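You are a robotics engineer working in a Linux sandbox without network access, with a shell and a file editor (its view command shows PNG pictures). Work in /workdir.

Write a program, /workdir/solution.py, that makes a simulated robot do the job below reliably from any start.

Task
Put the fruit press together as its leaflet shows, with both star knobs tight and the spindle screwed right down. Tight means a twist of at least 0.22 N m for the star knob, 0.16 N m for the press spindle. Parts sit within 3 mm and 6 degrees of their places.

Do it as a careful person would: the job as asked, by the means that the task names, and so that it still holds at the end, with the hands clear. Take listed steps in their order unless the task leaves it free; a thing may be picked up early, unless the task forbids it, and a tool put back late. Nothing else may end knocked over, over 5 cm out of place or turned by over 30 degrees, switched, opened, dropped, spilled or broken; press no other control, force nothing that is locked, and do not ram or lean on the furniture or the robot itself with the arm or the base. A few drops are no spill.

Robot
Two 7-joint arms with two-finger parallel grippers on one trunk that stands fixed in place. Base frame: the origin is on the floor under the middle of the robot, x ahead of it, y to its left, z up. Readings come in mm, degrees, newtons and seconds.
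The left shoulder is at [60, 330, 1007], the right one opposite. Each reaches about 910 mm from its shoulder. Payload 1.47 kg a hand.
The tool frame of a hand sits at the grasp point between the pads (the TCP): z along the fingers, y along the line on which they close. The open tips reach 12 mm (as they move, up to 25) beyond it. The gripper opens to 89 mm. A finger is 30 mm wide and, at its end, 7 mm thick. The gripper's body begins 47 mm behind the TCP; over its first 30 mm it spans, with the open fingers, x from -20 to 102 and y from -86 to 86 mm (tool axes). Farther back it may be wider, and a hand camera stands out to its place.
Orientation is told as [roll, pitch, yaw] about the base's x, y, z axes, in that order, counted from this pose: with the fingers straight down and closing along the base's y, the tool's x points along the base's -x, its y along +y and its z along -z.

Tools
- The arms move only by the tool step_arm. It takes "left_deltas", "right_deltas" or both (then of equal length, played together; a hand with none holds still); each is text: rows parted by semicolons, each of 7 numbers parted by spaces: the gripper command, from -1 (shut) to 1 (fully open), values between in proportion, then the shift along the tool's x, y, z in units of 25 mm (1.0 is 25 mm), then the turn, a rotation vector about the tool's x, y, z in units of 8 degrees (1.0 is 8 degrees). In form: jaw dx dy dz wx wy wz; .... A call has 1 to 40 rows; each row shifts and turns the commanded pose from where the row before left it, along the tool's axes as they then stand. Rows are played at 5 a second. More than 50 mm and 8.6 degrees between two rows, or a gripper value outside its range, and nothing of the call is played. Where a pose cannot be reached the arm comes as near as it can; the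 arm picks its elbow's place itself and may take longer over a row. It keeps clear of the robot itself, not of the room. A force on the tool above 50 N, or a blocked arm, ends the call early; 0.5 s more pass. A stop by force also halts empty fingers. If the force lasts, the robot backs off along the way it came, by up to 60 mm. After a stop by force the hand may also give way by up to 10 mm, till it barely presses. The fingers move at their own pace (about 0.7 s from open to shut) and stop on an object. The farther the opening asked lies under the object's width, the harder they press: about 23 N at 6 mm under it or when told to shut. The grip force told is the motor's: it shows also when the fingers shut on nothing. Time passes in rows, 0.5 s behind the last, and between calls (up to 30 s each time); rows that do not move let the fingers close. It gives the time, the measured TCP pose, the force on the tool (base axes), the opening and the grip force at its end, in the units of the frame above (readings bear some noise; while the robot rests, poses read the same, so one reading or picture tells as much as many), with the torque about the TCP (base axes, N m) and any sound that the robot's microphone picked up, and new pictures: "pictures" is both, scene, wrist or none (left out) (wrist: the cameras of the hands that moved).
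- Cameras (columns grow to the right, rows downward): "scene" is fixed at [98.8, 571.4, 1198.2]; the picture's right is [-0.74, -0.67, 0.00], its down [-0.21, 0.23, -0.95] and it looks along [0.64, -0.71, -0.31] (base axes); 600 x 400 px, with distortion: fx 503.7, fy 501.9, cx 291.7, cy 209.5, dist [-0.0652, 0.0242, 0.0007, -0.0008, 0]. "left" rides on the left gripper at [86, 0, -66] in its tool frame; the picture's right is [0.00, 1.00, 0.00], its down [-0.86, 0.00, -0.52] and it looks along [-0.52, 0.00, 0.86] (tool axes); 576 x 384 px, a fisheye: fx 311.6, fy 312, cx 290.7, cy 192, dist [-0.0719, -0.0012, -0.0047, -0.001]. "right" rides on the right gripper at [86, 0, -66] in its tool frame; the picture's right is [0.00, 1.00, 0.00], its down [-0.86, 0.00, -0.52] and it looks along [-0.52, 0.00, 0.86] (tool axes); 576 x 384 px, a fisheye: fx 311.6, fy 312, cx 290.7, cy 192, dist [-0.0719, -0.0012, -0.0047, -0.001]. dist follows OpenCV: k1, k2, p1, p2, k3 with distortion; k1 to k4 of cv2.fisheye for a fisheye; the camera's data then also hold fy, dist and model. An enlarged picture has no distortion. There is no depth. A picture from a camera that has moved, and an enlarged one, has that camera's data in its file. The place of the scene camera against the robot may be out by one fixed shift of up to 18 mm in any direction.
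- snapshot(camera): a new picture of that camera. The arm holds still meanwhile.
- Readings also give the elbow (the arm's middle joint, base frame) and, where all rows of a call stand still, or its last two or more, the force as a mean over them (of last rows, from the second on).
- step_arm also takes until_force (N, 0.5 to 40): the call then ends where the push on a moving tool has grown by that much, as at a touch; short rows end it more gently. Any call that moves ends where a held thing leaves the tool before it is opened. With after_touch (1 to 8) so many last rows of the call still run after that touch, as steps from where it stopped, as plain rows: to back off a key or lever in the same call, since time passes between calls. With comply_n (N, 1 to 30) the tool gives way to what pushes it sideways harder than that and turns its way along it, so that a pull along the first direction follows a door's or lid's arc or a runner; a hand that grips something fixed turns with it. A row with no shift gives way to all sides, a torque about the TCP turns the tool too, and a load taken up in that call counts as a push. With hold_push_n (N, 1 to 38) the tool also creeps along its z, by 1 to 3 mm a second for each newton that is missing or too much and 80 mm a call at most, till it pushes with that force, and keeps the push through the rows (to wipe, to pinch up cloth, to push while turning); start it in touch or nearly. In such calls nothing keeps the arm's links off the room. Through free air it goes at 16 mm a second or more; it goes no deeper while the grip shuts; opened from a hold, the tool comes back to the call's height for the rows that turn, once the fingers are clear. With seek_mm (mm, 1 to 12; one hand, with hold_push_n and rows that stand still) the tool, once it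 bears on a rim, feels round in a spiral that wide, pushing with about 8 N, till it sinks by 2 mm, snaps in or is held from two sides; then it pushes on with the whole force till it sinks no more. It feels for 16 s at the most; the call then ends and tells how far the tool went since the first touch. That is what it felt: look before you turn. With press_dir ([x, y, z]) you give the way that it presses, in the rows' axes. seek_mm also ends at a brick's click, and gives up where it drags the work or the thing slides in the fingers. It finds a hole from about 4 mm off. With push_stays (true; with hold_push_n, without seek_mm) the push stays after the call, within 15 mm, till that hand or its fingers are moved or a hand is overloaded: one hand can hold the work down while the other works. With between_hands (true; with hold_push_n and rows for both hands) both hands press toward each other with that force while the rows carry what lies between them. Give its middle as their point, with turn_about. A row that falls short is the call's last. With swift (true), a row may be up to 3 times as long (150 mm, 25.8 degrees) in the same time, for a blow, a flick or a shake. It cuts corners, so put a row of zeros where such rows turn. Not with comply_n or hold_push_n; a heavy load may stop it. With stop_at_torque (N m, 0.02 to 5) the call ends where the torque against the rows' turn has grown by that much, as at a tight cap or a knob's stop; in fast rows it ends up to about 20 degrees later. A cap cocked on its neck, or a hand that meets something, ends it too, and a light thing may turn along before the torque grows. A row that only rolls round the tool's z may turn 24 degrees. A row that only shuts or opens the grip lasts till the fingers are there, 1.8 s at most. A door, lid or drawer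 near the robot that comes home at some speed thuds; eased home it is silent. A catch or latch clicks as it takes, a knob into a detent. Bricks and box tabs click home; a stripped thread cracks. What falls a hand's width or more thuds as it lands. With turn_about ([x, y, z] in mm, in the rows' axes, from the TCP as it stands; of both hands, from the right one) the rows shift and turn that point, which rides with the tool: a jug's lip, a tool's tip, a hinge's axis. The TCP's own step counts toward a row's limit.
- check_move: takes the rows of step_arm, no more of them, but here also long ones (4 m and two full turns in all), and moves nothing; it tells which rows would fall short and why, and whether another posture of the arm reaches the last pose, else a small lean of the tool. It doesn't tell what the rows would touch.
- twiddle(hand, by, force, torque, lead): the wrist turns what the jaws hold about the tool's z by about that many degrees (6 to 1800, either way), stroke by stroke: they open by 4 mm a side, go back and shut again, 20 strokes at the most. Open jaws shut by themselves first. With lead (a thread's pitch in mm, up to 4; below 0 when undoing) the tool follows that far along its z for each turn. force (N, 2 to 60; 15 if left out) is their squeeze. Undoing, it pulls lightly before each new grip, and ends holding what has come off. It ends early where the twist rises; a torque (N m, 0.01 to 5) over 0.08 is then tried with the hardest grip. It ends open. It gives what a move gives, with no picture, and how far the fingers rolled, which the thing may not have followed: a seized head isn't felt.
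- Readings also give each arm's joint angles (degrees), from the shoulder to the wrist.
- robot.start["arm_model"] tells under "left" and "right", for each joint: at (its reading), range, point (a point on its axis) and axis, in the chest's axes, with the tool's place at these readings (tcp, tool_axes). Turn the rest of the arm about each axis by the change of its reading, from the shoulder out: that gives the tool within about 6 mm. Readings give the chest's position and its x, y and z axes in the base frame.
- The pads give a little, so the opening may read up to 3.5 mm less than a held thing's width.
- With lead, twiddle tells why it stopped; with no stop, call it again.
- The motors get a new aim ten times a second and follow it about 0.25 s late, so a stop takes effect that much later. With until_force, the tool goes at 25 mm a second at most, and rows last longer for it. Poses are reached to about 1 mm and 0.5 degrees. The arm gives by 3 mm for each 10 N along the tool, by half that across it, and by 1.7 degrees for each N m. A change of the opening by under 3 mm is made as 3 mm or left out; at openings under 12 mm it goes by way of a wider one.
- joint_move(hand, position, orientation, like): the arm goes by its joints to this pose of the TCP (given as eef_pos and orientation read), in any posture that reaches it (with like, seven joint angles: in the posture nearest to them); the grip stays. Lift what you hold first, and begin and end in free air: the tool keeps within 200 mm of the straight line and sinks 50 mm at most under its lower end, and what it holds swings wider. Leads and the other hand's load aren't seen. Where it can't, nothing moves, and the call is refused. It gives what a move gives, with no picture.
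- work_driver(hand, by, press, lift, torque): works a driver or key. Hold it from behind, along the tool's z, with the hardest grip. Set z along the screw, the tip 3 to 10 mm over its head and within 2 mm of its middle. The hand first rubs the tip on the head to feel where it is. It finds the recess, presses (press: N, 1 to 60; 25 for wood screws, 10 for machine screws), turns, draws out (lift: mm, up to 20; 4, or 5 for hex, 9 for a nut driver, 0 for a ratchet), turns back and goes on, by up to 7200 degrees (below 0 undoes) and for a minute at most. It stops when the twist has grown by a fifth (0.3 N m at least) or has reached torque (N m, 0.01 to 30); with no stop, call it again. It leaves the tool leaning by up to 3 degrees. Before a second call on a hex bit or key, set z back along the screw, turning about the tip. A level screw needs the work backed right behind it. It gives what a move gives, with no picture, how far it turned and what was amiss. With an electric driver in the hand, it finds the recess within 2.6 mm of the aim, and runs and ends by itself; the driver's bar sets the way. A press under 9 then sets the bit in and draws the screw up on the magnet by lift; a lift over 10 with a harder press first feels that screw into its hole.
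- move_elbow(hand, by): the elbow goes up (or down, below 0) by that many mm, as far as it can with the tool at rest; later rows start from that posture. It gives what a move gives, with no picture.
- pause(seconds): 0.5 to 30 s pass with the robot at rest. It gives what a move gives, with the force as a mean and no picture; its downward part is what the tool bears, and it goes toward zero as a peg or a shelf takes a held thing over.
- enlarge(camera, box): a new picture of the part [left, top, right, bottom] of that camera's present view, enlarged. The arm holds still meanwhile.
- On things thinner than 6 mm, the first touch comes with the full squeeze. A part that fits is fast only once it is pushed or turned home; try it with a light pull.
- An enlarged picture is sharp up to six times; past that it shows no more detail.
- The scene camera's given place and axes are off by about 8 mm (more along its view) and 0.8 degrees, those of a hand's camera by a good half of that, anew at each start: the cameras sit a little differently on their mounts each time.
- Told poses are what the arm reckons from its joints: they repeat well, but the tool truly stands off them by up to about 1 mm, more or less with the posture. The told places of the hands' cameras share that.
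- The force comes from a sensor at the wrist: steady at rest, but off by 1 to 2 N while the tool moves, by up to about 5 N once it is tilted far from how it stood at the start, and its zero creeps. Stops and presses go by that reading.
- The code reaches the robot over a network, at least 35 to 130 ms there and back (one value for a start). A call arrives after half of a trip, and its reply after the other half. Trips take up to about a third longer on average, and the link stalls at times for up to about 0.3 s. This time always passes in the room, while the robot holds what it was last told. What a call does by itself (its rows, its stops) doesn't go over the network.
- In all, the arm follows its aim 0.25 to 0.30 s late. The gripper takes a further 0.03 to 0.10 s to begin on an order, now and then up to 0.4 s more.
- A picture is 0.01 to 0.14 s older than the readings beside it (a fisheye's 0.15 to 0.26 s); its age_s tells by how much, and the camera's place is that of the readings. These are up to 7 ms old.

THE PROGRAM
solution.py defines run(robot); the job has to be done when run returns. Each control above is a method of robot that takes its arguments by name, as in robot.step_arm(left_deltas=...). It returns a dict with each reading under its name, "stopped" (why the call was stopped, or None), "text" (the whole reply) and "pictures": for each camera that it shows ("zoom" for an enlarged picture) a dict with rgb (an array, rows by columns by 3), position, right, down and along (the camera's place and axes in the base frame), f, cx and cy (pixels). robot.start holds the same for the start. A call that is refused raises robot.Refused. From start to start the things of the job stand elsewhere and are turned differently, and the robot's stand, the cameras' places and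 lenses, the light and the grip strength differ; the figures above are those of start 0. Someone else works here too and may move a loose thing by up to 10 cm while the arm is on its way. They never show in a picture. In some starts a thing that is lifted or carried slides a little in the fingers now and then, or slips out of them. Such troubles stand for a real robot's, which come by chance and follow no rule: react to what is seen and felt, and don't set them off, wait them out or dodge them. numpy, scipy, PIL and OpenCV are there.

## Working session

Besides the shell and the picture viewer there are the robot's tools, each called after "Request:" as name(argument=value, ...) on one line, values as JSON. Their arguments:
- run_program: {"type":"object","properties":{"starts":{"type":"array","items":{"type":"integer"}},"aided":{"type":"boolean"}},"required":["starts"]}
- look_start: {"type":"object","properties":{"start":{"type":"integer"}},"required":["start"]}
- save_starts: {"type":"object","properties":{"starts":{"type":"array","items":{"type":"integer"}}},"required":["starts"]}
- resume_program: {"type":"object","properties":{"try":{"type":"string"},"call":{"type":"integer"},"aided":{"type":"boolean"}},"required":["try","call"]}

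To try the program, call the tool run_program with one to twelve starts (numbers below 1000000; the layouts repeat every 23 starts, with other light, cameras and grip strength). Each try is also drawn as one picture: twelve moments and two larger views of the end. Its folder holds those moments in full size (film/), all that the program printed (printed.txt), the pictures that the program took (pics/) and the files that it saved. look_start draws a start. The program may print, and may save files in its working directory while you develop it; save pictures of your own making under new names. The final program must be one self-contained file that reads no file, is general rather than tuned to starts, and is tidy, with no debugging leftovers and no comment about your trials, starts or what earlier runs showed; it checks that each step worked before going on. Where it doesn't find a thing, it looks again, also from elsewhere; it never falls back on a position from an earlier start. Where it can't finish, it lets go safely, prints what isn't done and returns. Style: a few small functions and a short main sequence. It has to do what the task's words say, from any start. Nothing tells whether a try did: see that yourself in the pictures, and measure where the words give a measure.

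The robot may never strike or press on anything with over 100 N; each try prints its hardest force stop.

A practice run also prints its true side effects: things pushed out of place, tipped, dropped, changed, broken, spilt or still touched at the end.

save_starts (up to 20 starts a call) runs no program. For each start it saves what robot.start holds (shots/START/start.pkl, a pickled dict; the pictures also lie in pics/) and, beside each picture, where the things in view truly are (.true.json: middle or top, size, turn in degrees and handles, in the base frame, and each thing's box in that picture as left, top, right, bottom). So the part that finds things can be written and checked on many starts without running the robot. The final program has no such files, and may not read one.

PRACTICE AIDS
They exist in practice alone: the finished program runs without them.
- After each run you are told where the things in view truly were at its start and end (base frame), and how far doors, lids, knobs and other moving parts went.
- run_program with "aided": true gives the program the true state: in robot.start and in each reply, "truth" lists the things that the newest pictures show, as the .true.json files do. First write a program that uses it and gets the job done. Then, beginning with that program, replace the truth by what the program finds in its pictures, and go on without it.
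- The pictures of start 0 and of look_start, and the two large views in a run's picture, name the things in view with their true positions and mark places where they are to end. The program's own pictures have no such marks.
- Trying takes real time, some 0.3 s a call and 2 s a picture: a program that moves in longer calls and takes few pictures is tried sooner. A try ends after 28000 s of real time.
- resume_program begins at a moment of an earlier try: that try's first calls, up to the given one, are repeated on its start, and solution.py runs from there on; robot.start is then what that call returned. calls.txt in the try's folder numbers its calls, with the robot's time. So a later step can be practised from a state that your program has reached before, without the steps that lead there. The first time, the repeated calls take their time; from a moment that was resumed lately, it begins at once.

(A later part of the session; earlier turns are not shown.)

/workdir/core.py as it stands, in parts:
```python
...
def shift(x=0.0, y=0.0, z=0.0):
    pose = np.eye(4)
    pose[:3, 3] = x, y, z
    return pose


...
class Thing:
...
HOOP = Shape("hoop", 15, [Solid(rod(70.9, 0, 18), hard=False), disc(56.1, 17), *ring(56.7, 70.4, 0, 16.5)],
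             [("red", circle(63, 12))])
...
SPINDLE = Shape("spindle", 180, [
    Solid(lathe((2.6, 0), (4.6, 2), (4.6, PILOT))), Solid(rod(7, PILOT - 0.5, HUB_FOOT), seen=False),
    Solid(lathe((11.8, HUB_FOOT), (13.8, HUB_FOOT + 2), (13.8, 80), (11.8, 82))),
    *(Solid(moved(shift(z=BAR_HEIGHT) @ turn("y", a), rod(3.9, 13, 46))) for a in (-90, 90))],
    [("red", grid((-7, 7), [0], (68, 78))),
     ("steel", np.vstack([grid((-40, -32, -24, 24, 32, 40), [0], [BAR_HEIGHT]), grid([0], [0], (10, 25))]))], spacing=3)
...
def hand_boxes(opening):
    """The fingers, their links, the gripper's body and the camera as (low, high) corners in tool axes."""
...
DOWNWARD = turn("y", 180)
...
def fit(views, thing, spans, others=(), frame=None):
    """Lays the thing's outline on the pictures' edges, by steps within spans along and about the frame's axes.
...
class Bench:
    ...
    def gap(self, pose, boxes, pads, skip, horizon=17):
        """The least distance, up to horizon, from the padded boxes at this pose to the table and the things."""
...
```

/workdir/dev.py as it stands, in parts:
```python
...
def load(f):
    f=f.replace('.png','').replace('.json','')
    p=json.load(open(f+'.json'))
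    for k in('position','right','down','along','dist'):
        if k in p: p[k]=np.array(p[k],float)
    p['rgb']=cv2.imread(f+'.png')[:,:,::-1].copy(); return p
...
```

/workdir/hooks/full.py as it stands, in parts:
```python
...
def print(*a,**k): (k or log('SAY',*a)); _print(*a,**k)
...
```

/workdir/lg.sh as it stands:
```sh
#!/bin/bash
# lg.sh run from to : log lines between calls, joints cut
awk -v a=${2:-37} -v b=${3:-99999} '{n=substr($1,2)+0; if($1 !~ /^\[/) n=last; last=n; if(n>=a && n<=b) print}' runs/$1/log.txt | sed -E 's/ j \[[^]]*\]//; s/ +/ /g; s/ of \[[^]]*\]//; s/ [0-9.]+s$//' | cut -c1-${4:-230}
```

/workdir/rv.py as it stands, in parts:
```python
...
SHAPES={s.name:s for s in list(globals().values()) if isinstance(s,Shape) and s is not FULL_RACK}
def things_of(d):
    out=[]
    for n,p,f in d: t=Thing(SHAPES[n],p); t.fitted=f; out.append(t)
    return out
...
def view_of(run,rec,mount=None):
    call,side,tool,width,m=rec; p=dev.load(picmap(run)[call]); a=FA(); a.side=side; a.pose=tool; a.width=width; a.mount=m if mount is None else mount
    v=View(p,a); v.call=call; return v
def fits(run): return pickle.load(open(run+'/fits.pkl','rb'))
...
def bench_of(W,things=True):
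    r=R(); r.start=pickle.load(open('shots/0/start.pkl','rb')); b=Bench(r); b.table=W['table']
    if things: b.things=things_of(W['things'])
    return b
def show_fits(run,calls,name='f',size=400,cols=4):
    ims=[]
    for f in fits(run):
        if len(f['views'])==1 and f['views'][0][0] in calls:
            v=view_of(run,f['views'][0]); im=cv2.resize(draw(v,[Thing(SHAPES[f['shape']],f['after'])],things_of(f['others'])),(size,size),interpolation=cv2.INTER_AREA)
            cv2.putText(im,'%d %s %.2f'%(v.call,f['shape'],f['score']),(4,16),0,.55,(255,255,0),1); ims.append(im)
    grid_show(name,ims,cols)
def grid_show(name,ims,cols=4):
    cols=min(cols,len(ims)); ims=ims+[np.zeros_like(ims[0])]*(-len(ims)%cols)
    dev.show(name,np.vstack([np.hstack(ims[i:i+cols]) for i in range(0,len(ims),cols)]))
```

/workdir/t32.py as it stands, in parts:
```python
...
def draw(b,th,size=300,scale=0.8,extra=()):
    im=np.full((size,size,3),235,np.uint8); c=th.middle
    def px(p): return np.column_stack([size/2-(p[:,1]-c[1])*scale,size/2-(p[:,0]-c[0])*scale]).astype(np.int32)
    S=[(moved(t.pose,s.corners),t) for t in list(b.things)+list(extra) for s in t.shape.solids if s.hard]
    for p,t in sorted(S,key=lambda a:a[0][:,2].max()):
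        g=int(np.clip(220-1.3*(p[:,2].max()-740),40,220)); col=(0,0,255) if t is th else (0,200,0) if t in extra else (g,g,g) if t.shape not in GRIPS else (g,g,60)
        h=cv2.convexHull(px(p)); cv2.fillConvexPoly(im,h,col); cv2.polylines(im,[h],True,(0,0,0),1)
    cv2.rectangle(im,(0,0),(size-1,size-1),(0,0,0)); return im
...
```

```bash
cd /workdir; sed -n 565,585p runs/021_start42/log.txt | cut -c1-330; grep -n "^\[3\(79\|8.\)\]" runs/021_start42/log.txt | head -3 >/dev/null; sed -n 376,386p runs/021_start42/calls.txt | cut -c1-260; echo; grep -E "^\[(617|62[0-6])\] +r" runs/021_start39/log.txt | sed -E 's/F \[.*w //' | cut -c1-200; grep -E "^\[(57[4-9]|58[01])\] +r" runs/021_start31/log.txt | sed -E 's/F \[.*w //'| cut -c1-200;  grep -E "^\[(67[4-9]|68[01]|72[1-9])\] +r" runs/021_start33/log.txt | sed -E 's/F \[.*w //'| cut -c1-200
```

```text
[372]     r t775 11 {'stop_at_torque': 0.25} [709.4 15.2 960.5] [2.0 -34.5 5.7] F [-0.8 1.3 -0.2] T [-0.10 -0.11 -0.13] w 33.5 j [76 57 -70 82 59 43 175] stopped in row 11 (right hand): the torque grew by the amount asked; the commanded pose is now the measured one
[373]     r t776 1  [709.5 15.1 960.5] [2.1 -34.2 5.8] F [-2.2 1.8 -3.7] T [-0.17 -0.04 -0.10] w 33.5 j [76 57 -70 82 58 44 175]
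[374]     r t777 1  [709.6 15.1 960.6] [2.1 -34.0 5.8] F [-2.3 1.9 -7.2] T [-0.16 0.02 -0.11] w 33.5 j [76 57 -70 82 58 44 175]
[375]     r t779 1  [709.6 15.1 960.7] [2.0 -34.0 5.9] F [0.3 0.8 -0.7] T [-0.07 -0.01 -0.10] w 43.1 j [76 57 -70 82 58 44 175]
[376]     r t782 8  [697.9 13.2 1036.6] [2.0 -34.1 5.9] F [0.3 0.7 -1.0] T [-0.06 -0.04 -0.08] w 43.1 j [79 57 -81 78 60 55 176]
[377]   fit star knob pics 377 1 at [725.4 17.2 928.2] step [0.2 -0.6 -2.1 0.1 -0.0 0.6] of [3 3 6 2 2 4] score 0.44 share 1.00 0.1s
[377] SAY Trying again, as the star knob is not where it was
[378]     r t783 1  [697.9 13.1 1036.5] [2.0 -34.1 5.9] F [0.3 0.7 -0.9] T [-0.06 -0.03 -0.08] w 43.1 j [79 57 -81 78 60 55 176]
[378] SEARCH star knob
[379]     r t784 31  [694.5 2.8 1037.5] [5.6 -34.0 -1.4] F [0.3 0.6 -1.0] T [-0.06 -0.03 -0.08] w 43.1 j [78 79 -107 80 89 75 176] right hand out of reach, approached as far as the arm can: row 1 (row 1: joint 7 at its end (1 is at the shoulder); short by 3.0 mm and 2.0 degrees)
[380]     r t785 2  [694.5 3.1 1042.1] [5.6 -33.9 -1.3] F [0.2 0.8 -0.8] T [-0.05 -0.04 -0.09] w 43.1 j [77 80 -109 79 90 77 176] right hand out of reach, approached as far as the arm can: row 1 (row 1: joint 7 at its end (1 is at the shoulder); short by 16.0 mm and 0.0 degrees)
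[381]     r t786 1  [717.3 -211.6 953.2] [-3.3 -18.2 16.2] F [0.2 0.7 -0.7] T [-0.08 0.00 -0.06] w 43.1 j [62 61 -84 85 69 71 141]
[382]     r t788 1  [705.7 -259.5 941.8] [-1.4 -14.1 30.9] F [0.3 0.1 1.2] T [-0.05 0.03 -0.04] w 46.5 j [53 51 -73 86 60 70 124] stops so far: 1, the hardest at 50 N stopped (right hand): the force on the tool passed its limit at 50 N (the readings are from after the stop); the commanded pose is now the measured one
[383]     r t789 1  [624.2 -333.2 879.8] [2.5 -11.8 84.1] F [0.3 0.6 -0.9] T [-0.04 0.04 0.00] w 47.7 j [31 32 -44 98 36 67 70] stops so far: 1, the hardest at 50 N
[384]     r t791 1  [598.1 -330.7 934.1] [-6.9 -7.5 131.4] F [0.0 0.6 -0.8] T [-0.05 0.00 -0.02] w 47.7 j [15 16 -21 104 18 63 35] stops so far: 1, the hardest at 50 N
[385]     r t793 1  [620.5 -540.0 1080.0] [0.0 24.8 -180.0] F [0.3 0.9 -1.0] T [-0.10 -0.01 -0.09] w 47.7 j [-28 6 4 100 12 52 -29] stops so far: 1, the hardest at 50 N
[386]     r t795 4  [699.4 -550.2 1078.5] [0.2 31.1 -179.9] F [0.1 0.6 -1.0] T [-0.05 -0.04 -0.08] w 0.0 j [-26 18 5 87 13 46 -28] stops so far: 1, the hardest at 50 N
[388]     r t796 6  [569.9 -399.1 1081.1] [0.0 31.1 -179.9] F [0.4 0.6 -1.0] T [-0.06 0.01 -0.09] w 0.0 j [-20 -15 10 126 12 39 -17] stops so far: 1, the hardest at 50 N
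[390]     r t799 7  [700.1 -240.9 1080.2] [0.0 31.0 -179.9] F [0.0 0.8 -1.0] T [-0.08 -0.07 -0.09] w 0.0 j [-11 11 22 97 -14 42 17] stops so far: 1, the hardest at 50 N
[392]     r t801 6  [570.5 -90.2 1080.9] [0.0 31.1 -179.9] F [0.3 0.8 -0.9] T [-0.07 -0.03 -0.10] w 0.0 j [-1 -4 30 113 -18 44 39] stops so far: 1, the hardest at 50 N
[394]     r t804 13  [617.8 -540.5 1077.6] [-0.4 24.8 179.7] F [0.1 0.8 -0.8] T [-0.08 -0.03 -0.08] w 0.0 j [-18 6 -7 100 14 52 -30] stops so far: 1, the hardest at 50 N
376 781.6 s step_arm
377 781.7 s enlarge
378 782.6 s step_arm
379 783.9 s step_arm
380 784.7 s step_arm
381 786.2 s joint_move
382 787.6 s joint_move
383 789.4 s joint_move
384 790.9 s joint_move
385 793.1 s joint_move
386 794.6 s step_arm

[617]     r t1235 19  [710.2 1.2 1001.0] [-1.6 79.7 163.0] 27.6 j [47 33 -10 92 -99 52 127]
[620]     r t1237 2  [711.3 2.6 1000.4] [-1.7 79.6 163.3] 27.6 j [46 33 -10 92 -100 51 127]
[621]     r t1238 2 {'until_force': 6} [710.0 4.5 989.1] [1.6 79.9 166.6] 27.6 j [47 34 -10 92 -100 52 128]
[622]     r t1242 14 {'until_force': 5} [710.7 3.1 948.2] [1.7 79.9 166.7] 27.6 j [47 38 -10 92 -103 53 133]
[623]     r t1242 1  [710.7 3.0 947.9] [-1.1 79.9 164.0] 37.5 j [47 38 -10 92 -103 53 134]
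[624]     r t1245 8  [687.8 9.1 949.1] [9.1 75.1 175.0] the measured one
[625]     r t1250 20  [615.5 -539.8 1082.7] [0.6 25.5 180.0] 37.5 j [24 7 -50 101 19 52 -34] stops so far: 1
[626]     r t1252 1  [619.6 -540.1 1078.3] [0.1 25.0 -180.0] 37.5 j [-28 6 5 100 12 52 -29] stops so far: 1
[574]     r t1167 26  [713.1 -40.1 1000.8] [0.2 -80.5 -45.1] 27.5 j [34 51 17 67 -93 91 -64]
[577]     r t1169 2  [713.1 -40.2 1001.9] [-1.2 -79.4 -43.8] 27.5 j [33 50 18 66 -93 91 -65]
[578]     r t1170 2 {'until_force': 6} [714.7 -40.2 986.7] [-1.3 -79.5 -43.6] 27.5 j [34 52 17 66 -93 91 -64]
[579]     r t1174 14 {'until_force': 5} [714.0 -40.8 949.2] [-1.1 -79.6 -43.9] 27.5 j [34 55 16 67 -93 90 -60]
[580]     r t1174 1  [712.6 -37.8 945.1] [-3.2 -79.5 -41.5] 38.0 j [34 55 16 67 -93 90 -60]
[581]     r t1177 7  [699.2 -26.2 1007.2] [0.9 -79.7 -45.6] 37.7 j [34 50 19 67 -93 93 -64]
[674]     r t1328 27  [710.0 5.0 1000.2] [0.9 79.8 165.5] 27.6 j [60 36 -28 92 -92 45 127]
[677]     r t1330 2  [709.5 3.7 1000.7] [-0.9 80.2 164.2] 27.6 j [60 36 -28 92 -93 44 129]
[678]     r t1331 2 {'until_force': 6} [709.4 4.2 988.1] [0.6 79.7 165.7] 27.6 j [60 37 -28 92 -93 44 129]
[679]     r t1334 14 {'until_force': 5} [710.0 3.8 949.3] [0.8 79.7 165.9] 27.6 j [60 41 -27 92 -95 45 134]
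[680]     r t1335 1  [710.0 3.8 949.8] [0.7 79.7 165.2] 37.5 j [60 41 -27 92 -94 45 134]
[681]     r t1338 8  [690.8 9.5 1008.0] [0.7 79.7 165.2] 37.5 j [62 33 -27 95 -92 47 127]
[721]     r t1420 36  [701.4 -5.6 995.8] [26.9 -76.4 -61.5] 27.9 j [46 43 -2 77 -84 73 -56]
[722]     r t1421 2  [707.6 9.0 1001.2] [0.4 -80.1 -30.5] 27.9 j [46 43 -3 78 -88 70 -61]
[725]     r t1422 2  [708.5 9.2 1001.8] [0.8 -79.0 -30.3] 27.9 j [46 42 -3 78 -87 69 -62]
[726]     r t1424 2 {'until_force': 6} [709.1 8.4 988.3] [0.6 -79.0 -30.7] 27.9 j [46 44 -3 77 -87 70 -61]
[727]     r t1427 14 {'until_force': 5} [708.2 9.4 949.9] [-1.4 -78.6 -28.7] 27.9 j [46 47 -3 77 -88 69 -58]
[728]     r t1428 1  [708.2 9.3 949.9] [-1.5 -78.6 -28.7] 37.5 j [46 47 -3 77 -88 69 -58]
[729]     r t1430 8  [690.8 19.9 1009.4] [-0.8 -78.8 -29.2] 37.5 j [48 41 -2 79 -86 72 -62]
```

```bash
cd /workdir; export OMP_NUM_THREADS=1 OPENBLAS_NUM_THREADS=1; cat > t47.py <<'E'
from rv import *
ims=[]
for arg in sys.argv[1:]:
    run,calls=arg.split(':'); calls=list(map(int,calls.split(','))); run='runs/'+run
    for f in fits(run):
        if len(f['views'])==1 and f['views'][0][0] in calls:
            v=view_of(run,f['views'][0]); im=cv2.resize(draw(v,[Thing(SHAPES[f['shape']],f['after'])],things_of(f['others'])),(400,400),interpolation=cv2.INTER_AREA)
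            cv2.putText(im,'%d %s %.2f'%(v.call,f['shape'],f['score']),(4,16),0,.55,(255,0,255),1); ims.append(im)
grid_show('f',ims,4)
E
./lg.sh 021_start33 378 403 200 | grep -v truth-fit; python t47.py 021_start42:367,368,377 021_start33:381,382,383,384,385,386,387,388,389,390,391,392,393,394,395,396,397,398,399,400,401,402
```

```text
[378] l t754 1 [720.4 123.9 966.1] [0.9 22.6 135.2] F [2.5 -1.4 3.2] T [0.05 -0.03 0.00] w 32.7
[379] l t754 1 [719.8 123.9 966.3] [1.1 22.4 135.3] F [1.8 -2.1 2.1] T [0.00 0.00 -0.03] w 32.7
[380] l t755 1 [719.2 125.0 966.5] [1.2 22.1 135.4] F [0.3 -0.4 -0.1] T [0.05 0.05 -0.02] w 32.7
[381] l t756 1 [719.2 124.7 969.3] [1.1 22.2 135.3] F [0.5 -0.6 -0.4] T [0.07 0.06 -0.02] w 32.7
[382] l t757 3 [719.3 125.6 983.5] [1.1 22.2 135.3] F [0.3 -0.5 -0.3] T [0.06 0.03 -0.03] w 32.7
[383] l t760 9 [717.6 114.5 983.2] [0.0 22.7 -165.3] F [1.3 0.0 0.2] T [0.00 0.20 0.00] w 32.7
[384] fit star knob pics 384 1 at [724.8 116.9 947.4] step [-0.1 -0.1 0.1 0.0 -0.2 -0.0] score 0.64 share 0.91
[385] fit base pics 385 1 at [724.4 0.5 738.5] step [-0.4 1.0 0.0 0.0 0.0 -0.0] score 0.92 share 0.36
[386] l t761 2 [718.3 115.7 982.8] [0.6 22.2 -164.6] F [1.2 0.0 -0.6] T [0.00 0.15 0.00] w 32.7
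[387] l t762 2 {'until_force': 6} [717.9 117.2 972.2] [0.0 22.1 -165.3] F [0.9 -0.1 -0.2] T [0.00 0.14 0.00] w 32.7
[388] l t764 5 {'until_force': 5} [718.5 116.1 965.8] [0.2 23.0 -165.3] F [1.6 0.4 4.1] T [-0.01 0.15 -0.01] w 32.7
[389] l t767 11 {'stop_at_torque': 0.25} [720.2 122.2 965.3] [0.4 23.4 135.1] F [2.7 -1.1 3.6] T [0.07 -0.03 -0.01] w 32.7
[390] l t768 1 [719.4 122.0 965.6] [0.3 23.3 135.0] F [1.4 -1.5 2.2] T [0.00 0.00 -0.02] w 32.7
[391] l t768 1 [719.1 122.7 966.1] [0.4 23.1 135.0] F [1.1 -1.3 1.4] T [0.02 0.06 -0.04] w 32.7
[392] l t769 1 [719.2 123.5 966.5] [0.4 22.9 135.1] F [0.3 -0.6 0.0] T [0.10 0.05 -0.02] w 32.7
[393] l t770 1 [718.7 123.1 969.5] [0.4 22.9 135.0] F [-0.1 -0.3 -0.1] T [0.05 -0.01 -0.01] w 32.7
[394] l t771 3 [718.7 123.2 983.7] [0.4 23.0 135.0] F [0.1 -0.7 -0.4] T [0.10 0.02 0.00] w 32.7
[394] SAY Trying again, as the star knob does not go in
[395] l t778 26 [535.6 -184.8 829.2] [0.4 22.3 128.2] F [0.4 -1.1 -0.6] T [0.14 0.04 0.00] w 32.7
[396] fit star knob pics 396 1 at [540.3 -190.4 793.3] step [0.0 0.0 0.0 -0.0 -0.0 0.0] score 0.63 share 0.91
[397] l t779 2 [535.9 -185.9 829.3] [-0.1 22.5 128.0] F [0.1 -0.8 -0.1] T [0.12 0.02 0.00] w 32.7
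[398] l t782 6 {'until_force': 6} [534.2 -185.5 781.0] [-0.1 22.5 128.0] F [0.3 -0.7 -0.1] T [0.11 0.06 -0.02] w 32.7
[399] l t784 4 {'until_force': 5} [536.7 -186.1 775.0] [0.4 22.3 128.2] F [-0.1 -1.0 1.1] T [0.14 0.03 0.00] w 32.7 stopped in row 4 (left hand): the force on the tool changed by as much as was asked;
[400] l t785 1 [536.5 -185.2 775.1] [0.5 22.3 128.2] F [0.1 -0.9 -0.3] T [0.12 0.01 0.00] w 45.9
[401] l t786 6 [536.2 -185.1 829.8] [0.4 22.3 128.2] F [0.4 -0.9 -0.2] T [0.12 0.05 -0.01] w 45.9
[402] fit star knob pics 402 1 at [541.4 -190.3 738.0] step [1.0 0.8 -0.5 -0.0 0.0 -0.2] score 0.14 share 1.00
[402] SAY Trying again, as the star knob is not where it was
[403] l t789 8 [536.8 -183.9 969.8] [0.4 22.3 128.2] F [0.1 -0.7 -0.6] T [0.08 0.00 -0.01] w 45.9
[403] SEARCH star knobTraceback (most recent call last):
  File "/workdir/t47.py", line 3, in <module>
    for arg in sys.argv[1:]:
               ^^^
NameError: name 'sys' is not defined. Did you forget to import 'sys'?
```

View /workdir/tmp/f.png

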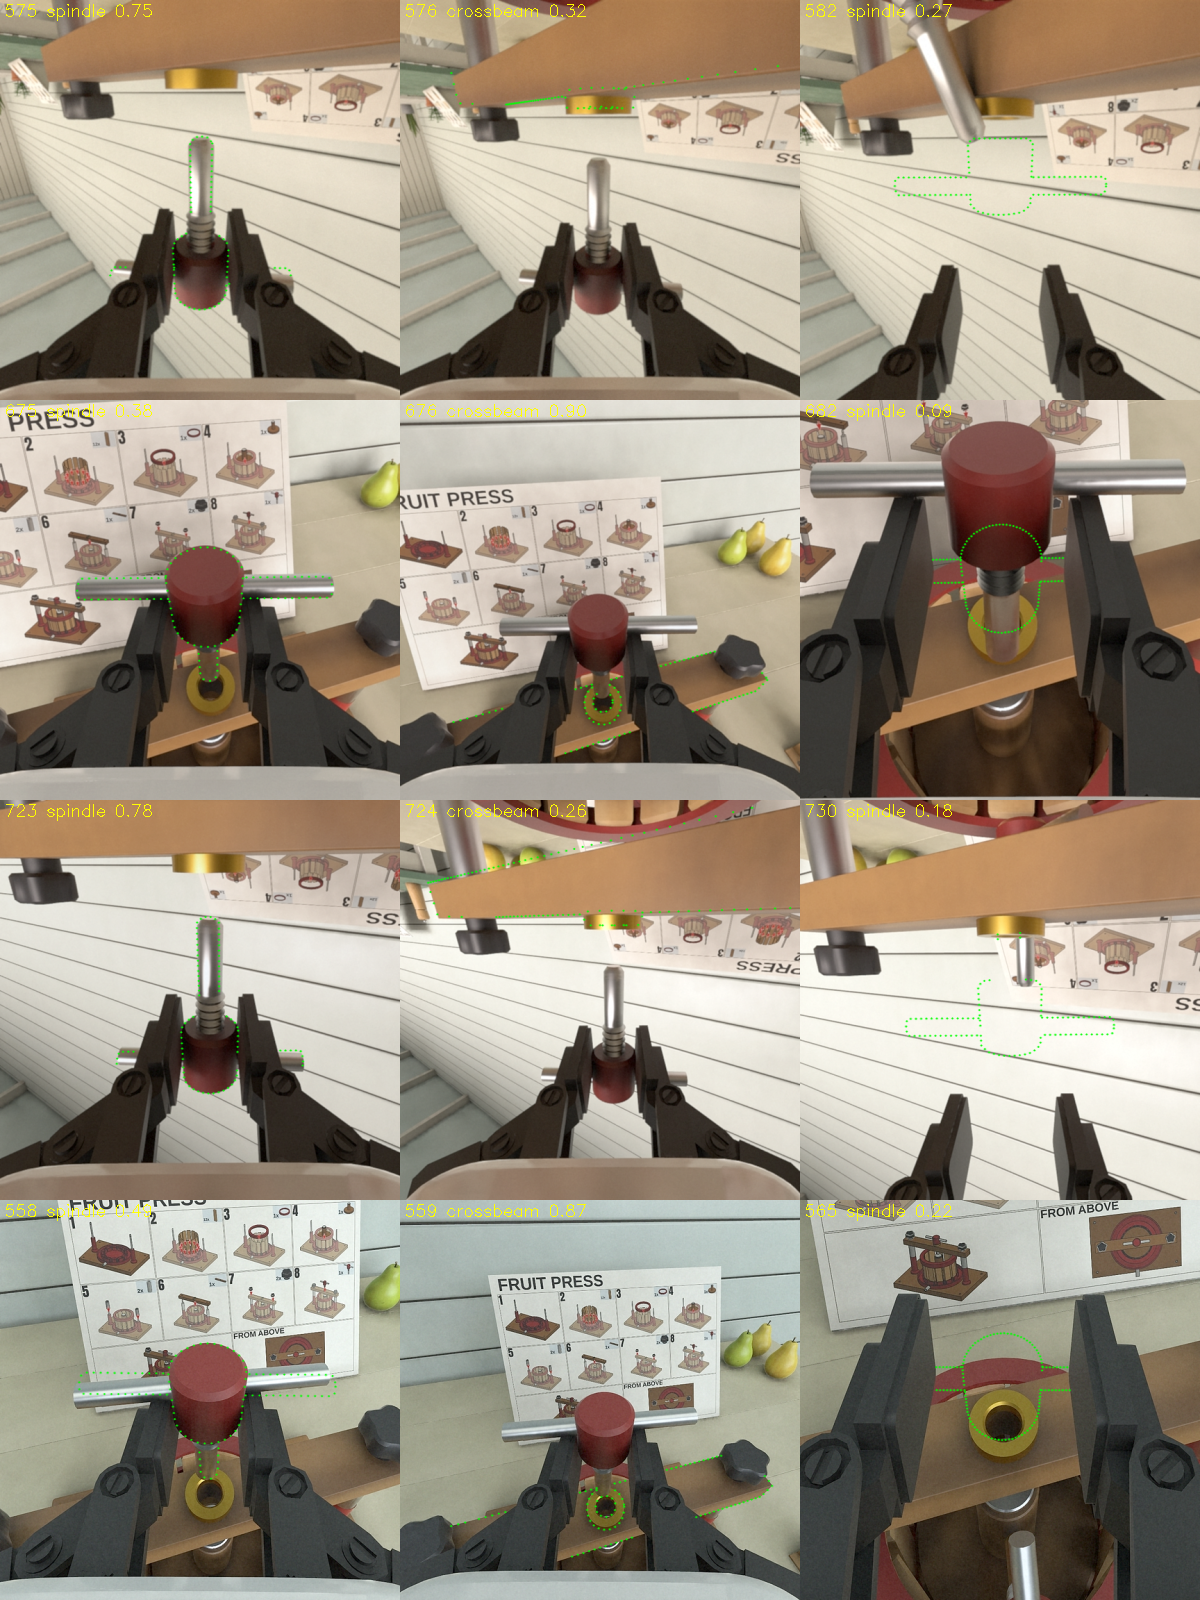

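```bash
cd /workdir; export OMP_NUM_THREADS=1 OPENBLAS_NUM_THREADS=1; sed -i '1a import sys' t47.py; ./lg.sh 021_start33 353 378 200 | grep -v truth-fit; python t47.py 021_start42:367,368,377 021_start33:$(seq -s, 353 402)
```

```text
[353] l t718 12 [558.9 -214.4 825.4] [-0.3 20.2 141.7] F [0.4 -0.5 -0.2] T [0.06 0.04 -0.01] w 45.6
[354] fit star knob pics 354 1 at [564.3 -219.8 738.0] step [-1.1 -0.7 0.0 0.0 0.0 -0.6] score 0.77 share 1.00
[355] l t720 4 [558.9 -215.1 811.1] [0.2 19.9 141.4] F [0.3 -0.7 0.0] T [0.09 0.04 0.00] w 45.6
[356] l t722 6 {'until_force': 6} [558.6 -215.3 771.7] [0.1 19.9 140.8] F [0.5 -0.7 0.6] T [0.10 0.11 -0.01] w 45.6
[357] l t723 1 [558.6 -215.2 771.8] [0.1 19.9 140.8] F [0.4 -0.9 0.8] T [0.15 0.10 0.01] w 33.3
[358] l t725 5 [557.9 -214.6 796.6] [0.1 19.9 140.8] F [0.2 -0.6 -0.1] T [0.08 0.03 0.00] w 33.3
[359] l t732 27 [717.4 116.2 980.5] [-0.2 19.9 -165.0] F [1.1 0.4 0.4] T [-0.07 0.19 -0.02] w 32.7
[360] fit star knob pics 360 1 at [724.8 118.4 946.6] step [0.3 -0.1 0.3 0.0 0.1 0.0] score 0.48 share 0.91
[361] fit base pics 361 1 at [724.2 0.1 738.5] step [-0.6 0.6 0.0 0.0 0.0 -0.0] score 0.91 share 0.37
[362] l t733 2 [717.4 116.1 981.4] [0.3 19.9 -165.3] F [0.8 -0.3 -0.3] T [0.03 0.11 0.00] w 32.7
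[363] l t734 2 {'until_force': 6} [717.7 115.7 970.2] [-0.3 19.9 -165.0] F [1.6 0.1 0.1] T [-0.03 0.24 0.00] w 32.7
[364] l t736 4 {'until_force': 5} [717.2 116.1 967.0] [0.5 20.3 -165.2] F [0.8 0.0 1.3] T [0.04 0.16 0.01] w 32.7 stopped in row 4 (left hand): the force on the tool changed by as much as was asked; t
[365] l t738 11 {'stop_at_torque': 0.25} [719.5 124.4 966.8] [0.7 19.7 135.1] F [0.1 -0.5 0.1] T [0.06 0.02 -0.01] w 32.7
[366] l t739 1 [719.5 124.4 968.3] [0.7 19.7 135.2] F [0.1 -0.6 0.0] T [0.08 0.02 -0.01] w 32.7
[367] l t740 1 [719.6 124.3 970.8] [0.7 19.7 135.2] F [0.2 -0.5 -0.6] T [0.05 0.02 -0.02] w 32.7
[368] l t741 1 [719.6 124.2 972.9] [0.7 19.7 135.2] F [0.3 -0.7 -0.2] T [0.10 0.05 -0.02] w 32.7
[369] l t742 1 [719.4 124.1 974.9] [0.7 19.7 135.2] F [0.0 -1.0 -0.2] T [0.13 0.01 0.01] w 32.7
[370] l t743 2 [719.5 124.4 980.8] [0.7 19.7 135.2] F [0.6 -0.8 -0.4] T [0.11 0.09 -0.02] w 32.7
[371] l t746 9 [718.3 115.2 981.9] [0.2 19.7 -165.3] F [1.1 -0.3 0.3] T [0.03 0.18 0.01] w 32.7
[372] fit star knob pics 372 1 at [723.9 117.0 945.9] step [-0.8 -0.2 1.5 0.1 -2.4 0.0] score 0.61 share 0.91
[373] fit base pics 373 1 at [724.5 0.5 738.5] step [-0.3 1.1 0.0 0.0 0.0 0.0] score 0.90 share 0.37
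[374] l t747 2 [717.0 116.8 981.2] [0.0 22.5 -165.1] F [0.9 0.0 0.4] T [-0.01 0.17 0.00] w 32.7
[375] l t748 2 {'until_force': 6} [718.1 115.5 972.0] [0.0 22.0 -165.1] F [0.8 -0.2 0.3] T [0.01 0.16 0.01] w 32.7
[376] l t750 5 {'until_force': 5} [718.4 117.0 965.4] [0.7 22.9 -164.9] F [1.5 0.2 4.1] T [0.01 0.08 0.00] w 32.7
[377] l t753 11 {'stop_at_torque': 0.25} [720.5 124.0 966.1] [0.9 22.6 135.2] F [0.9 -1.5 4.7] T [0.08 0.01 0.00] w 32.7
[378] l t754 1 [720.4 123.9 966.1] [0.9 22.6 135.2] F [2.5 -1.4 3.2] T [0.05 -0.03 0.00] w 32.7
```

View /workdir/tmp/f.png

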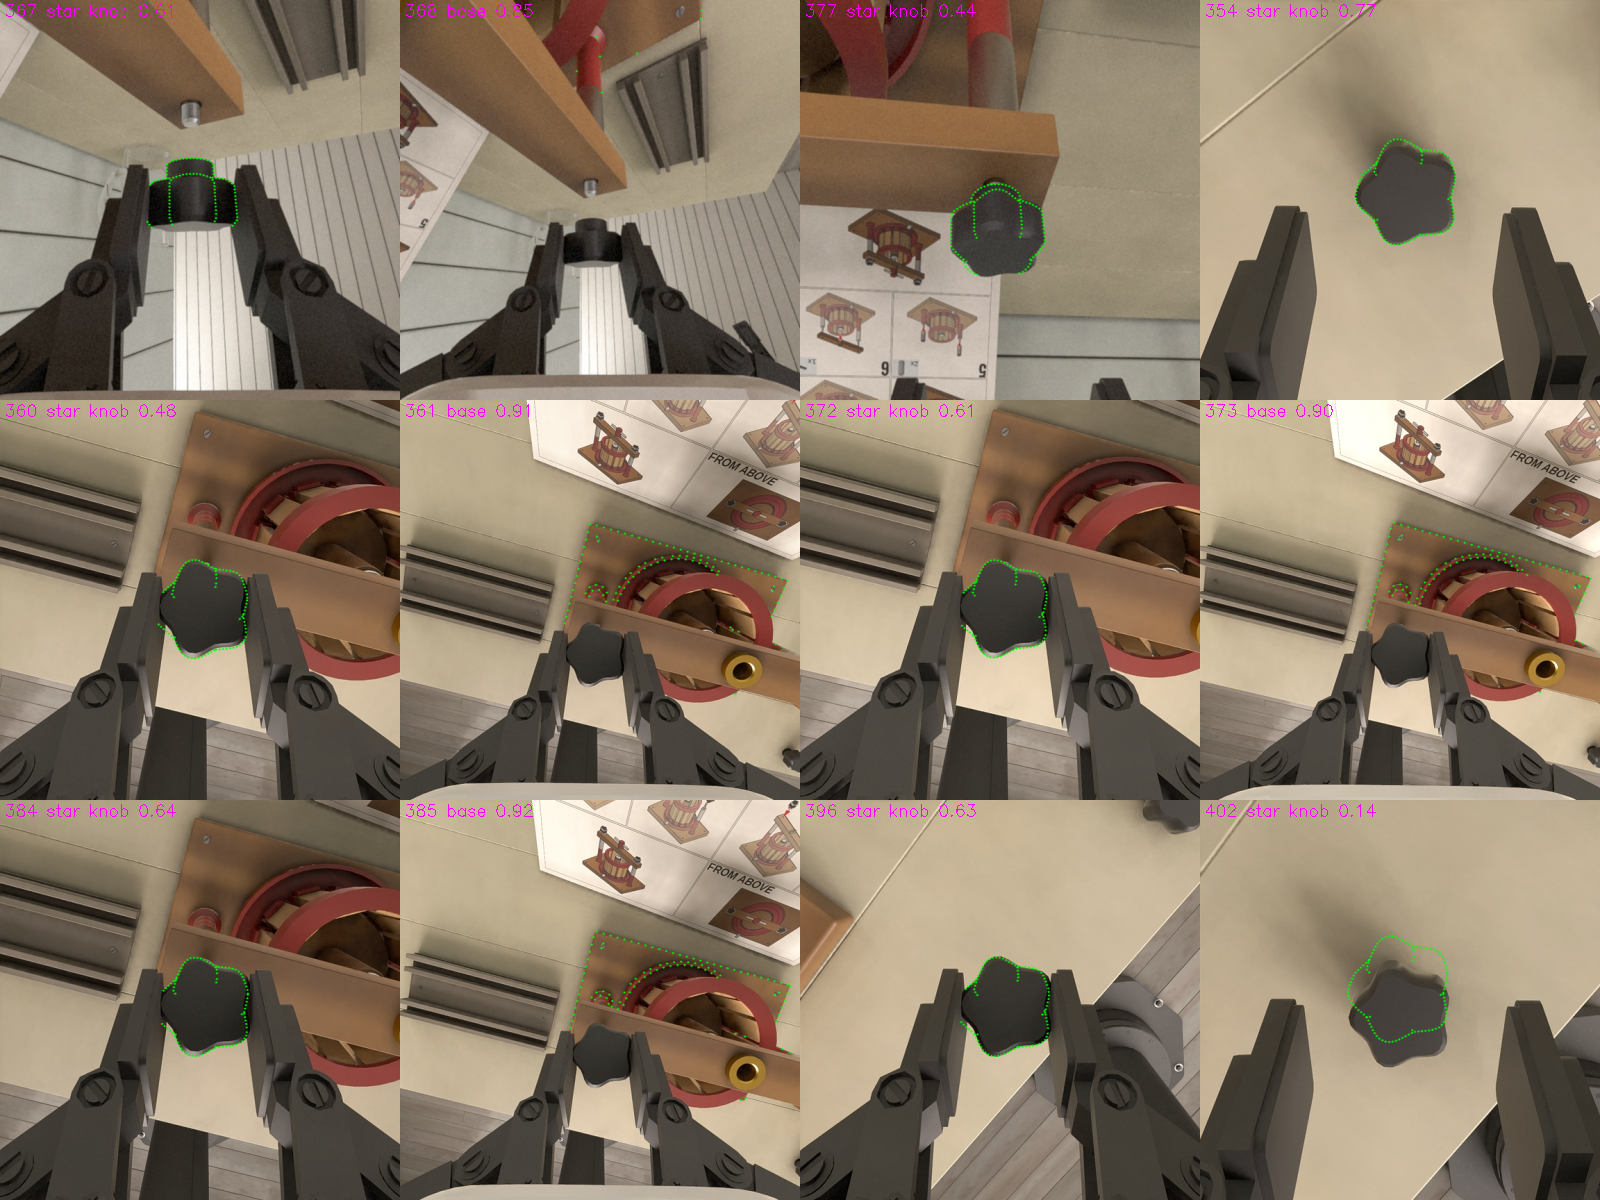

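View /workdir/runs/021_start31/film.png

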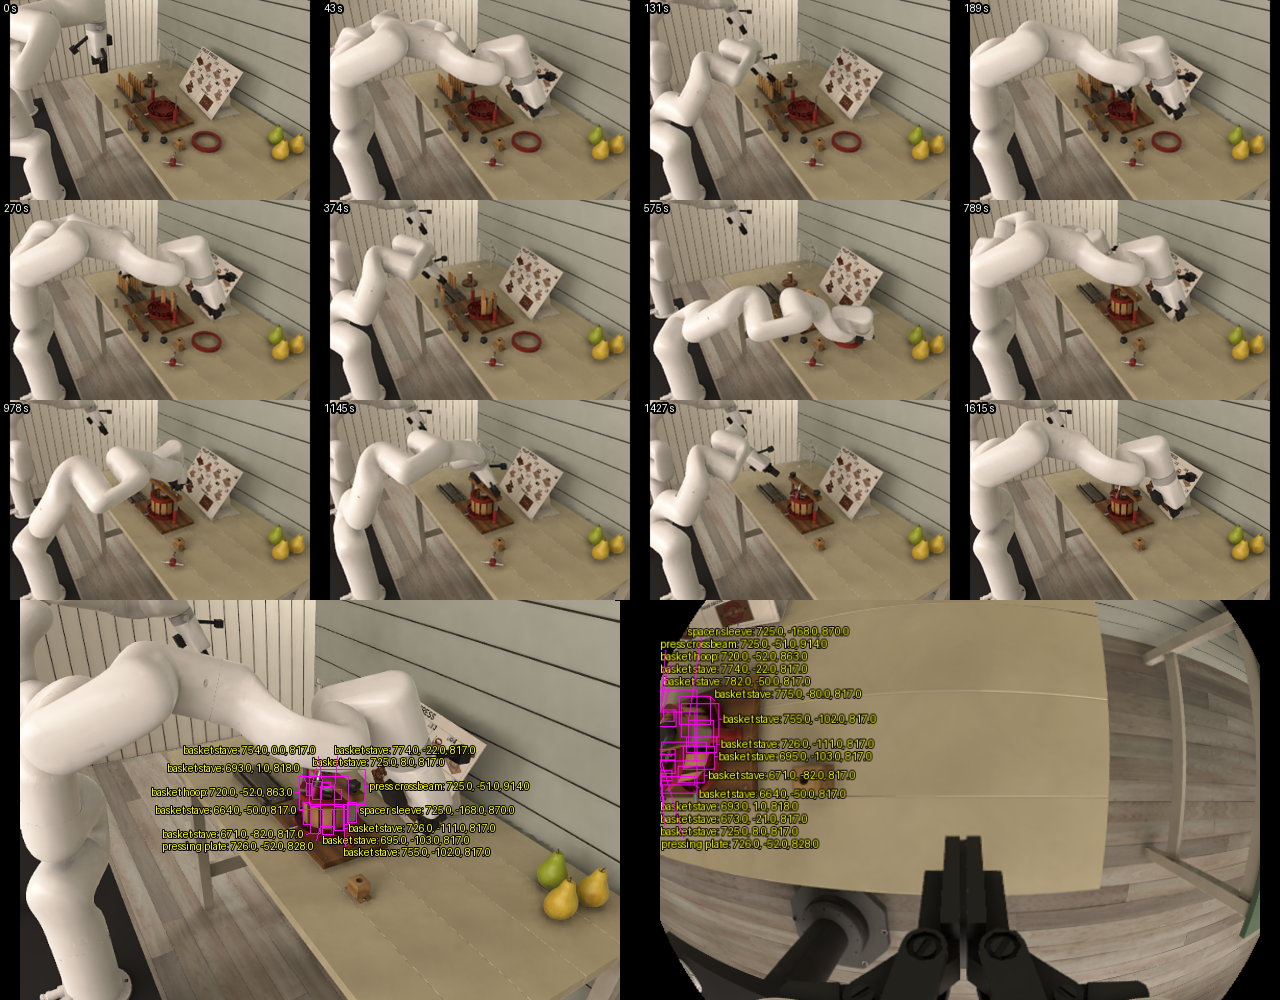

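```bash
cd /workdir; export OMP_NUM_THREADS=1 OPENBLAS_NUM_THREADS=1; cat > t48.py <<'E'
from rv import *
import sys
for run,state,pos,ori,w in (('021_start31',567,(714.0,-40.8,949.2),(-1.1,-79.6,-43.9),38),('021_start42',None,(713.0,-88.7,949.5),(-5.5,-79.4,-39.7),38),('021_start33',669,(708.2,9.4,949.9),(-1.4,-78.6,-28.7),38),('021_start39',None,(710.7,3.1,948.2),(1.7,79.9,166.7),38)):
    f=sorted(glob.glob('runs/%s/state_*.pkl'%run),key=lambda f:int(f.split('_')[-1][:-4]))[-1]
    b=bench_of(pickle.load(open(f,'rb'))); b.things=[t for t in b.things if t.shape is not SPINDLE]
    T=shift(*pos); T[:3,:3]=Rotation.from_euler('xyz',ori,degrees=True).as_matrix(); T=T@DOWNWARD
    print(run,[round(b.gap(T,box[None],0,None,60)) for box in hand_boxes(w)])
E
python t48.py
```

```text
021_start31 [6, 13, 17, 20, 8, 7, 14, 26, 37, 57, 15, 19, 40, 58, 25, 51]
021_start42 [5, 12, 16, 19, 7, 6, 13, 26, 37, 58, 13, 18, 41, 56, 26, 53]
021_start33 [6, 14, 18, 26, 19, 6, 14, 30, 42, 60, 24, 45, 60, 60, 31, 57]
021_start39 [6, 13, 24, 37, 52, 6, 13, 16, 26, 32, 35, 60, 60, 55, 60, 60]
```

```bash
cd /workdir; export OMP_NUM_THREADS=1 OPENBLAS_NUM_THREADS=1; cat > t49.py <<'E'
from rv import *
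import sys
for run in sys.argv[1:]:
    run='runs/'+run; out=[]
    for f in fits(run):
        th=things_of(f['others']); h=[t for t in th if t.shape is HOOP and t.fitted]
        if len(f['views'])==1 and f['shape'] in('base','crossbeam') and h:
            v=view_of(run,f['views'][0]); m=fit([v],h[0],(9,9,0,0,0,0),th)
            if m.score>.5 and m.share>.15: out.append('%d:(%.0f,%.0f)'%(v.call,*(m.pose-h[0].pose)[:2,3]))
    print(run,*out)
E
python t49.py 021_start31 021_start33 021_start37 021_start39
```

```text
runs/021_start31 299:(1,0) 316:(-0,0) 331:(1,-0) 345:(0,1) 346:(0,1) 353:(-0,0) 368:(0,0) 488:(-0,0)
runs/021_start33 296:(1,2) 313:(0,3) 330:(-0,2) 344:(0,1) 345:(0,1) 352:(0,1) 361:(0,2) 373:(0,2) 385:(0,2) 448:(0,3) 579:(0,3)
runs/021_start37 260:(0,1) 277:(-0,0) 299:(-0,0) 313:(-1,0) 314:(-0,0) 321:(-1,0) 330:(0,0) 473:(-0,1)
runs/021_start39 309:(0,1) 324:(0,-0) 339:(-0,0) 353:(-0,-0) 354:(-0,-0) 360:(0,-0) 369:(-0,0) 505:(0,-0)
```

```bash
cd /workdir; grep -n "TAKE hoop" runs/021_start33/log.txt | cut -c1-50; ./lg.sh 021_start33 268 305 210 | cut -c1-210; grep -h "^\[3[0-9]\] table" runs/021_start3[13]/log.txt | cut -c1-200
```

```text
401:[264] TAKE hoop r g2 w16 take (872 -397 771) l
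[268] l t544 1 [599.6 384.0 944.6] [-4.9 2.2 175.0] F [0.6 -0.3 0.3] T [0.03 0.10 0.00] w 16.8
[269] l t546 1 [589.9 356.9 976.5] [-5.0 4.7 177.0] F [0.3 0.3 0.7] T [-0.06 0.05 -0.01] w 16.8
[270] l t548 1 [620.7 538.6 1078.6] [0.0 25.0 179.8] F [1.0 -0.5 0.0] T [0.07 0.14 0.03] w 16.8
[271] r t551 11 [872.4 -396.9 826.0] [0.3 44.9 149.2] F [0.0 0.2 0.2] T [0.00 0.01 -0.03] w 32.1
[272] fit hoop pics 272 1 at [909.9 -348.4 738.0] step [0.1 -1.5 0.0 0.0 0.0 0.0] score 0.72 share 0.80
[272] truth-fit [-0.9 -0.6 2.8] tilt 0 vs 0.0 yaw -87.2
[273] r t553 4 [871.5 -398.9 811.9] [-0.3 45.3 149.3] F [-0.2 0.3 0.4] T [0.00 0.01 -0.02] w 32.1
[274] r t555 7 {'until_force': 6} [871.6 -399.0 771.2] [0.3 44.9 149.2] F [-0.2 0.2 0.3] T [0.00 -0.01 -0.01] w 32.1
[275] r t556 1 [871.5 -399.1 771.0] [0.5 44.9 149.4] F [-0.3 0.3 0.3] T [-0.09 0.01 -0.01] w 15.9
[276] r t558 5 [871.8 -398.5 795.8] [0.5 44.9 149.4] F [-0.1 0.2 -1.3] T [-0.08 0.04 -0.02] w 15.9
[277] r t566 26 [700.9 -60.3 934.2] [-0.1 44.9 164.9] F [-0.1 0.3 -1.1] T [-0.10 0.04 -0.03] w 14.7
[278] fit hoop pics 278 1 at [722.1 -1.3 899.6] step [-1.2 0.1 -0.0 0.0 -0.6 -0.6] score 0.83 share 0.66
[278] truth-fit [1.8 0.3 0.1] tilt 2 vs 0.7 yaw -86.4
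[279] fit base pics 279 1 at [724.6 1.0 738.5] step [-0.1 1.5 0.0 0.0 0.0 0.2] score 0.80 share 0.44
[280] r t567 2 [703.4 -57.6 934.0] [-0.7 45.7 163.9] F [-0.3 0.1 -1.3] T [-0.09 0.00 -0.01] w 14.7
[281] r t569 4 {'until_force': 6} [702.7 -58.6 906.3] [-1.0 45.4 163.7] F [-0.1 0.1 -1.2] T [-0.09 0.03 -0.02] w 14.7
[282] r t570 4 {'until_force': 5} [702.6 -57.4 895.0] [-0.5 45.4 164.6] F [-0.4 0.3 -1.3] T [-0.11 -0.02 -0.03] w 14.7
[283] r t572 1 [702.6 -57.3 895.0] [-0.6 45.4 164.5] F [-0.3 0.1 -0.1] T [-0.02 -0.06 -0.01] w 32.4
[284] r t573 6 [702.6 -57.8 951.0] [-0.6 45.3 164.5] F [-0.5 0.2 0.1] T [-0.01 -0.05 -0.02] w 32.4
[285] fit hoop pics 285 1 at [725.6 2.0 853.3] step [0.9 2.6 1.8 -0.0 0.1 0.0] score 0.77 share 0.80
[285] truth-fit [-0.6 -0.0 0.4] tilt 0 vs 0.1 yaw -85.8
[285] DONE hoop
[285] PUT_IN pressing plate [724.8 -0.5 784.5] real 1196
[285] planned in
[285] TAKE pressing plate l g4 w32 take (872 362 822) lean30 h-5 c9.6 | put (715 -0 868) lean30 h-0 c0.8 gap0 
[286] r t578 14 [618.3 -539.3 1078.8] [0.0 25.1 179.8] F [-0.3 0.0 0.3] T [0.01 -0.03 -0.01] w 32.4
[287] r t580 1 [620.4 -539.7 1078.2] [-0.1 25.0 -179.9] F [-0.5 0.1 0.1] T [-0.02 -0.07 -0.01] w 32.4
[288] l t584 11 [871.3 365.0 876.7] [0.1 30.0 175.3] F [1.0 -0.7 0.1] T [0.09 0.14 0.03] w 48.0
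[289] fit pressing plate pics 289 1 at [881.7 361.5 738.0] step [-0.3 0.1 0.0 0.0 0.0 -0.0] score 0.87 share 0.91
[289] truth-fit [0.3 0.5 2.0] tilt 0 vs 0.0 yaw -55.9
[290] l t585 4 [871.1 362.6 861.5] [0.1 30.0 174.8] F [1.2 -0.7 0.4] T [0.09 0.19 0.04] w 48.0
[291] l t588 6 {'until_force': 6} [871.7 363.1 821.7] [0.1 30.0 174.8] F [1.0 -0.3 0.2] T [0.04 0.15 0.01] w 48.0
[292] l t588 1 [871.8 362.7 822.5] [-0.3 29.8 174.5] F [1.0 -0.2 0.4] T [0.04 0.15 0.02] w 32.1
[293] l t590 5 [871.7 362.5 847.0] [-0.3 29.8 174.5] F [1.5 -1.1 -1.4] T [0.13 0.22 0.05] w 32.1
[294] l t598 26 [715.1 -0.6 973.7] [-0.2 30.1 179.9] F [1.4 -0.5 -1.4] T [0.06 0.21 0.03] w 32.1
[295] fit pressing plate pics 295 1 at [724.8 -0.6 890.3] step [0.2 0.0 -0.3 -0.2 -0.3 -0.1] score 0.93 share 0.88
[295] truth-fit [0.0 -0.4 1.7] tilt 0 vs 0.2 yaw -56.0
[296] fit base pics 296 1 at [724.5 0.2 738.5] step [-0.3 0.7 0.0 0.0 0.0 -0.0] score 0.86 share 0.56
[297] l t600 2 [715.0 0.1 972.8] [-0.2 30.1 179.9] F [1.7 -0.4 -1.5] T [0.05 0.24 0.02] w 32.1
[298] l t601 2 {'until_force': 6} [714.6 0.2 959.7] [0.1 30.7 179.6] F [1.5 -0.5 -1.2] T [0.06 0.23 0.03] w 32.1
[299] l t608 32 {'until_force': 5} [715.2 0.3 867.0] [-0.4 30.6 179.9] F [1.8 -0.7 0.8] T [0.02 0.18 0.06] w 32.1 stopped in row 32 (left hand): the force on the tool changed by as much as was asked; the comman
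[300] l t609 1 [714.9 0.5 866.9] [-0.2 30.1 180.0] F [1.4 -0.8 0.2] T [0.10 0.19 0.05] w 48.0
[301] l t611 6 [714.4 -0.2 922.3] [-0.1 30.1 180.0] F [1.3 -0.5 0.2] T [0.07 0.20 0.03] w 48.0
[302] fit pressing plate pics 302 1 at [725.4 0.7 787.0] step [0.7 1.0 2.5 0.2 -0.0 -0.0] score 0.76 share 0.90
[302] truth-fit [-0.4 -0.5 -1.0] tilt 0 vs 0.2 yaw -55.8
[302] DONE pressing plate
[302] PUT_IN sleeve [724.5 -118.5 838.5] real 1265
[302] planned in
[302] TAKE sleeve r g6 w22 take (551 302 799) lean30 h55 c10.4 | put (716 -127 900) lean30 h45 c0.7 gap0 
[303] l t617 18 [621.3 538.9 1078.6] [0.0 25.4 179.7] F [1.4 -0.5 0.2] T [0.07 0.21 0.03] w 48.0
[304] l t618 1 [620.3 539.9 1078.3] [0.1 24.9 179.9] F [0.9 -0.2 0.2] T [0.03 0.14 0.00] w 48.0
[305] r t624 23 [550.1 302.1 855.2] [-0.3 30.0 -125.3] F [-0.3 -0.2 -0.2] T [0.05 -0.06 -0.03] w 38.4
[38] table 738.4742410324874 ['[3.74 -0.45 -5.55 0.13 0.03 0.27]', '[-0.18 -2.05 -3.22 0.36 -0.33 -0.24]']
```

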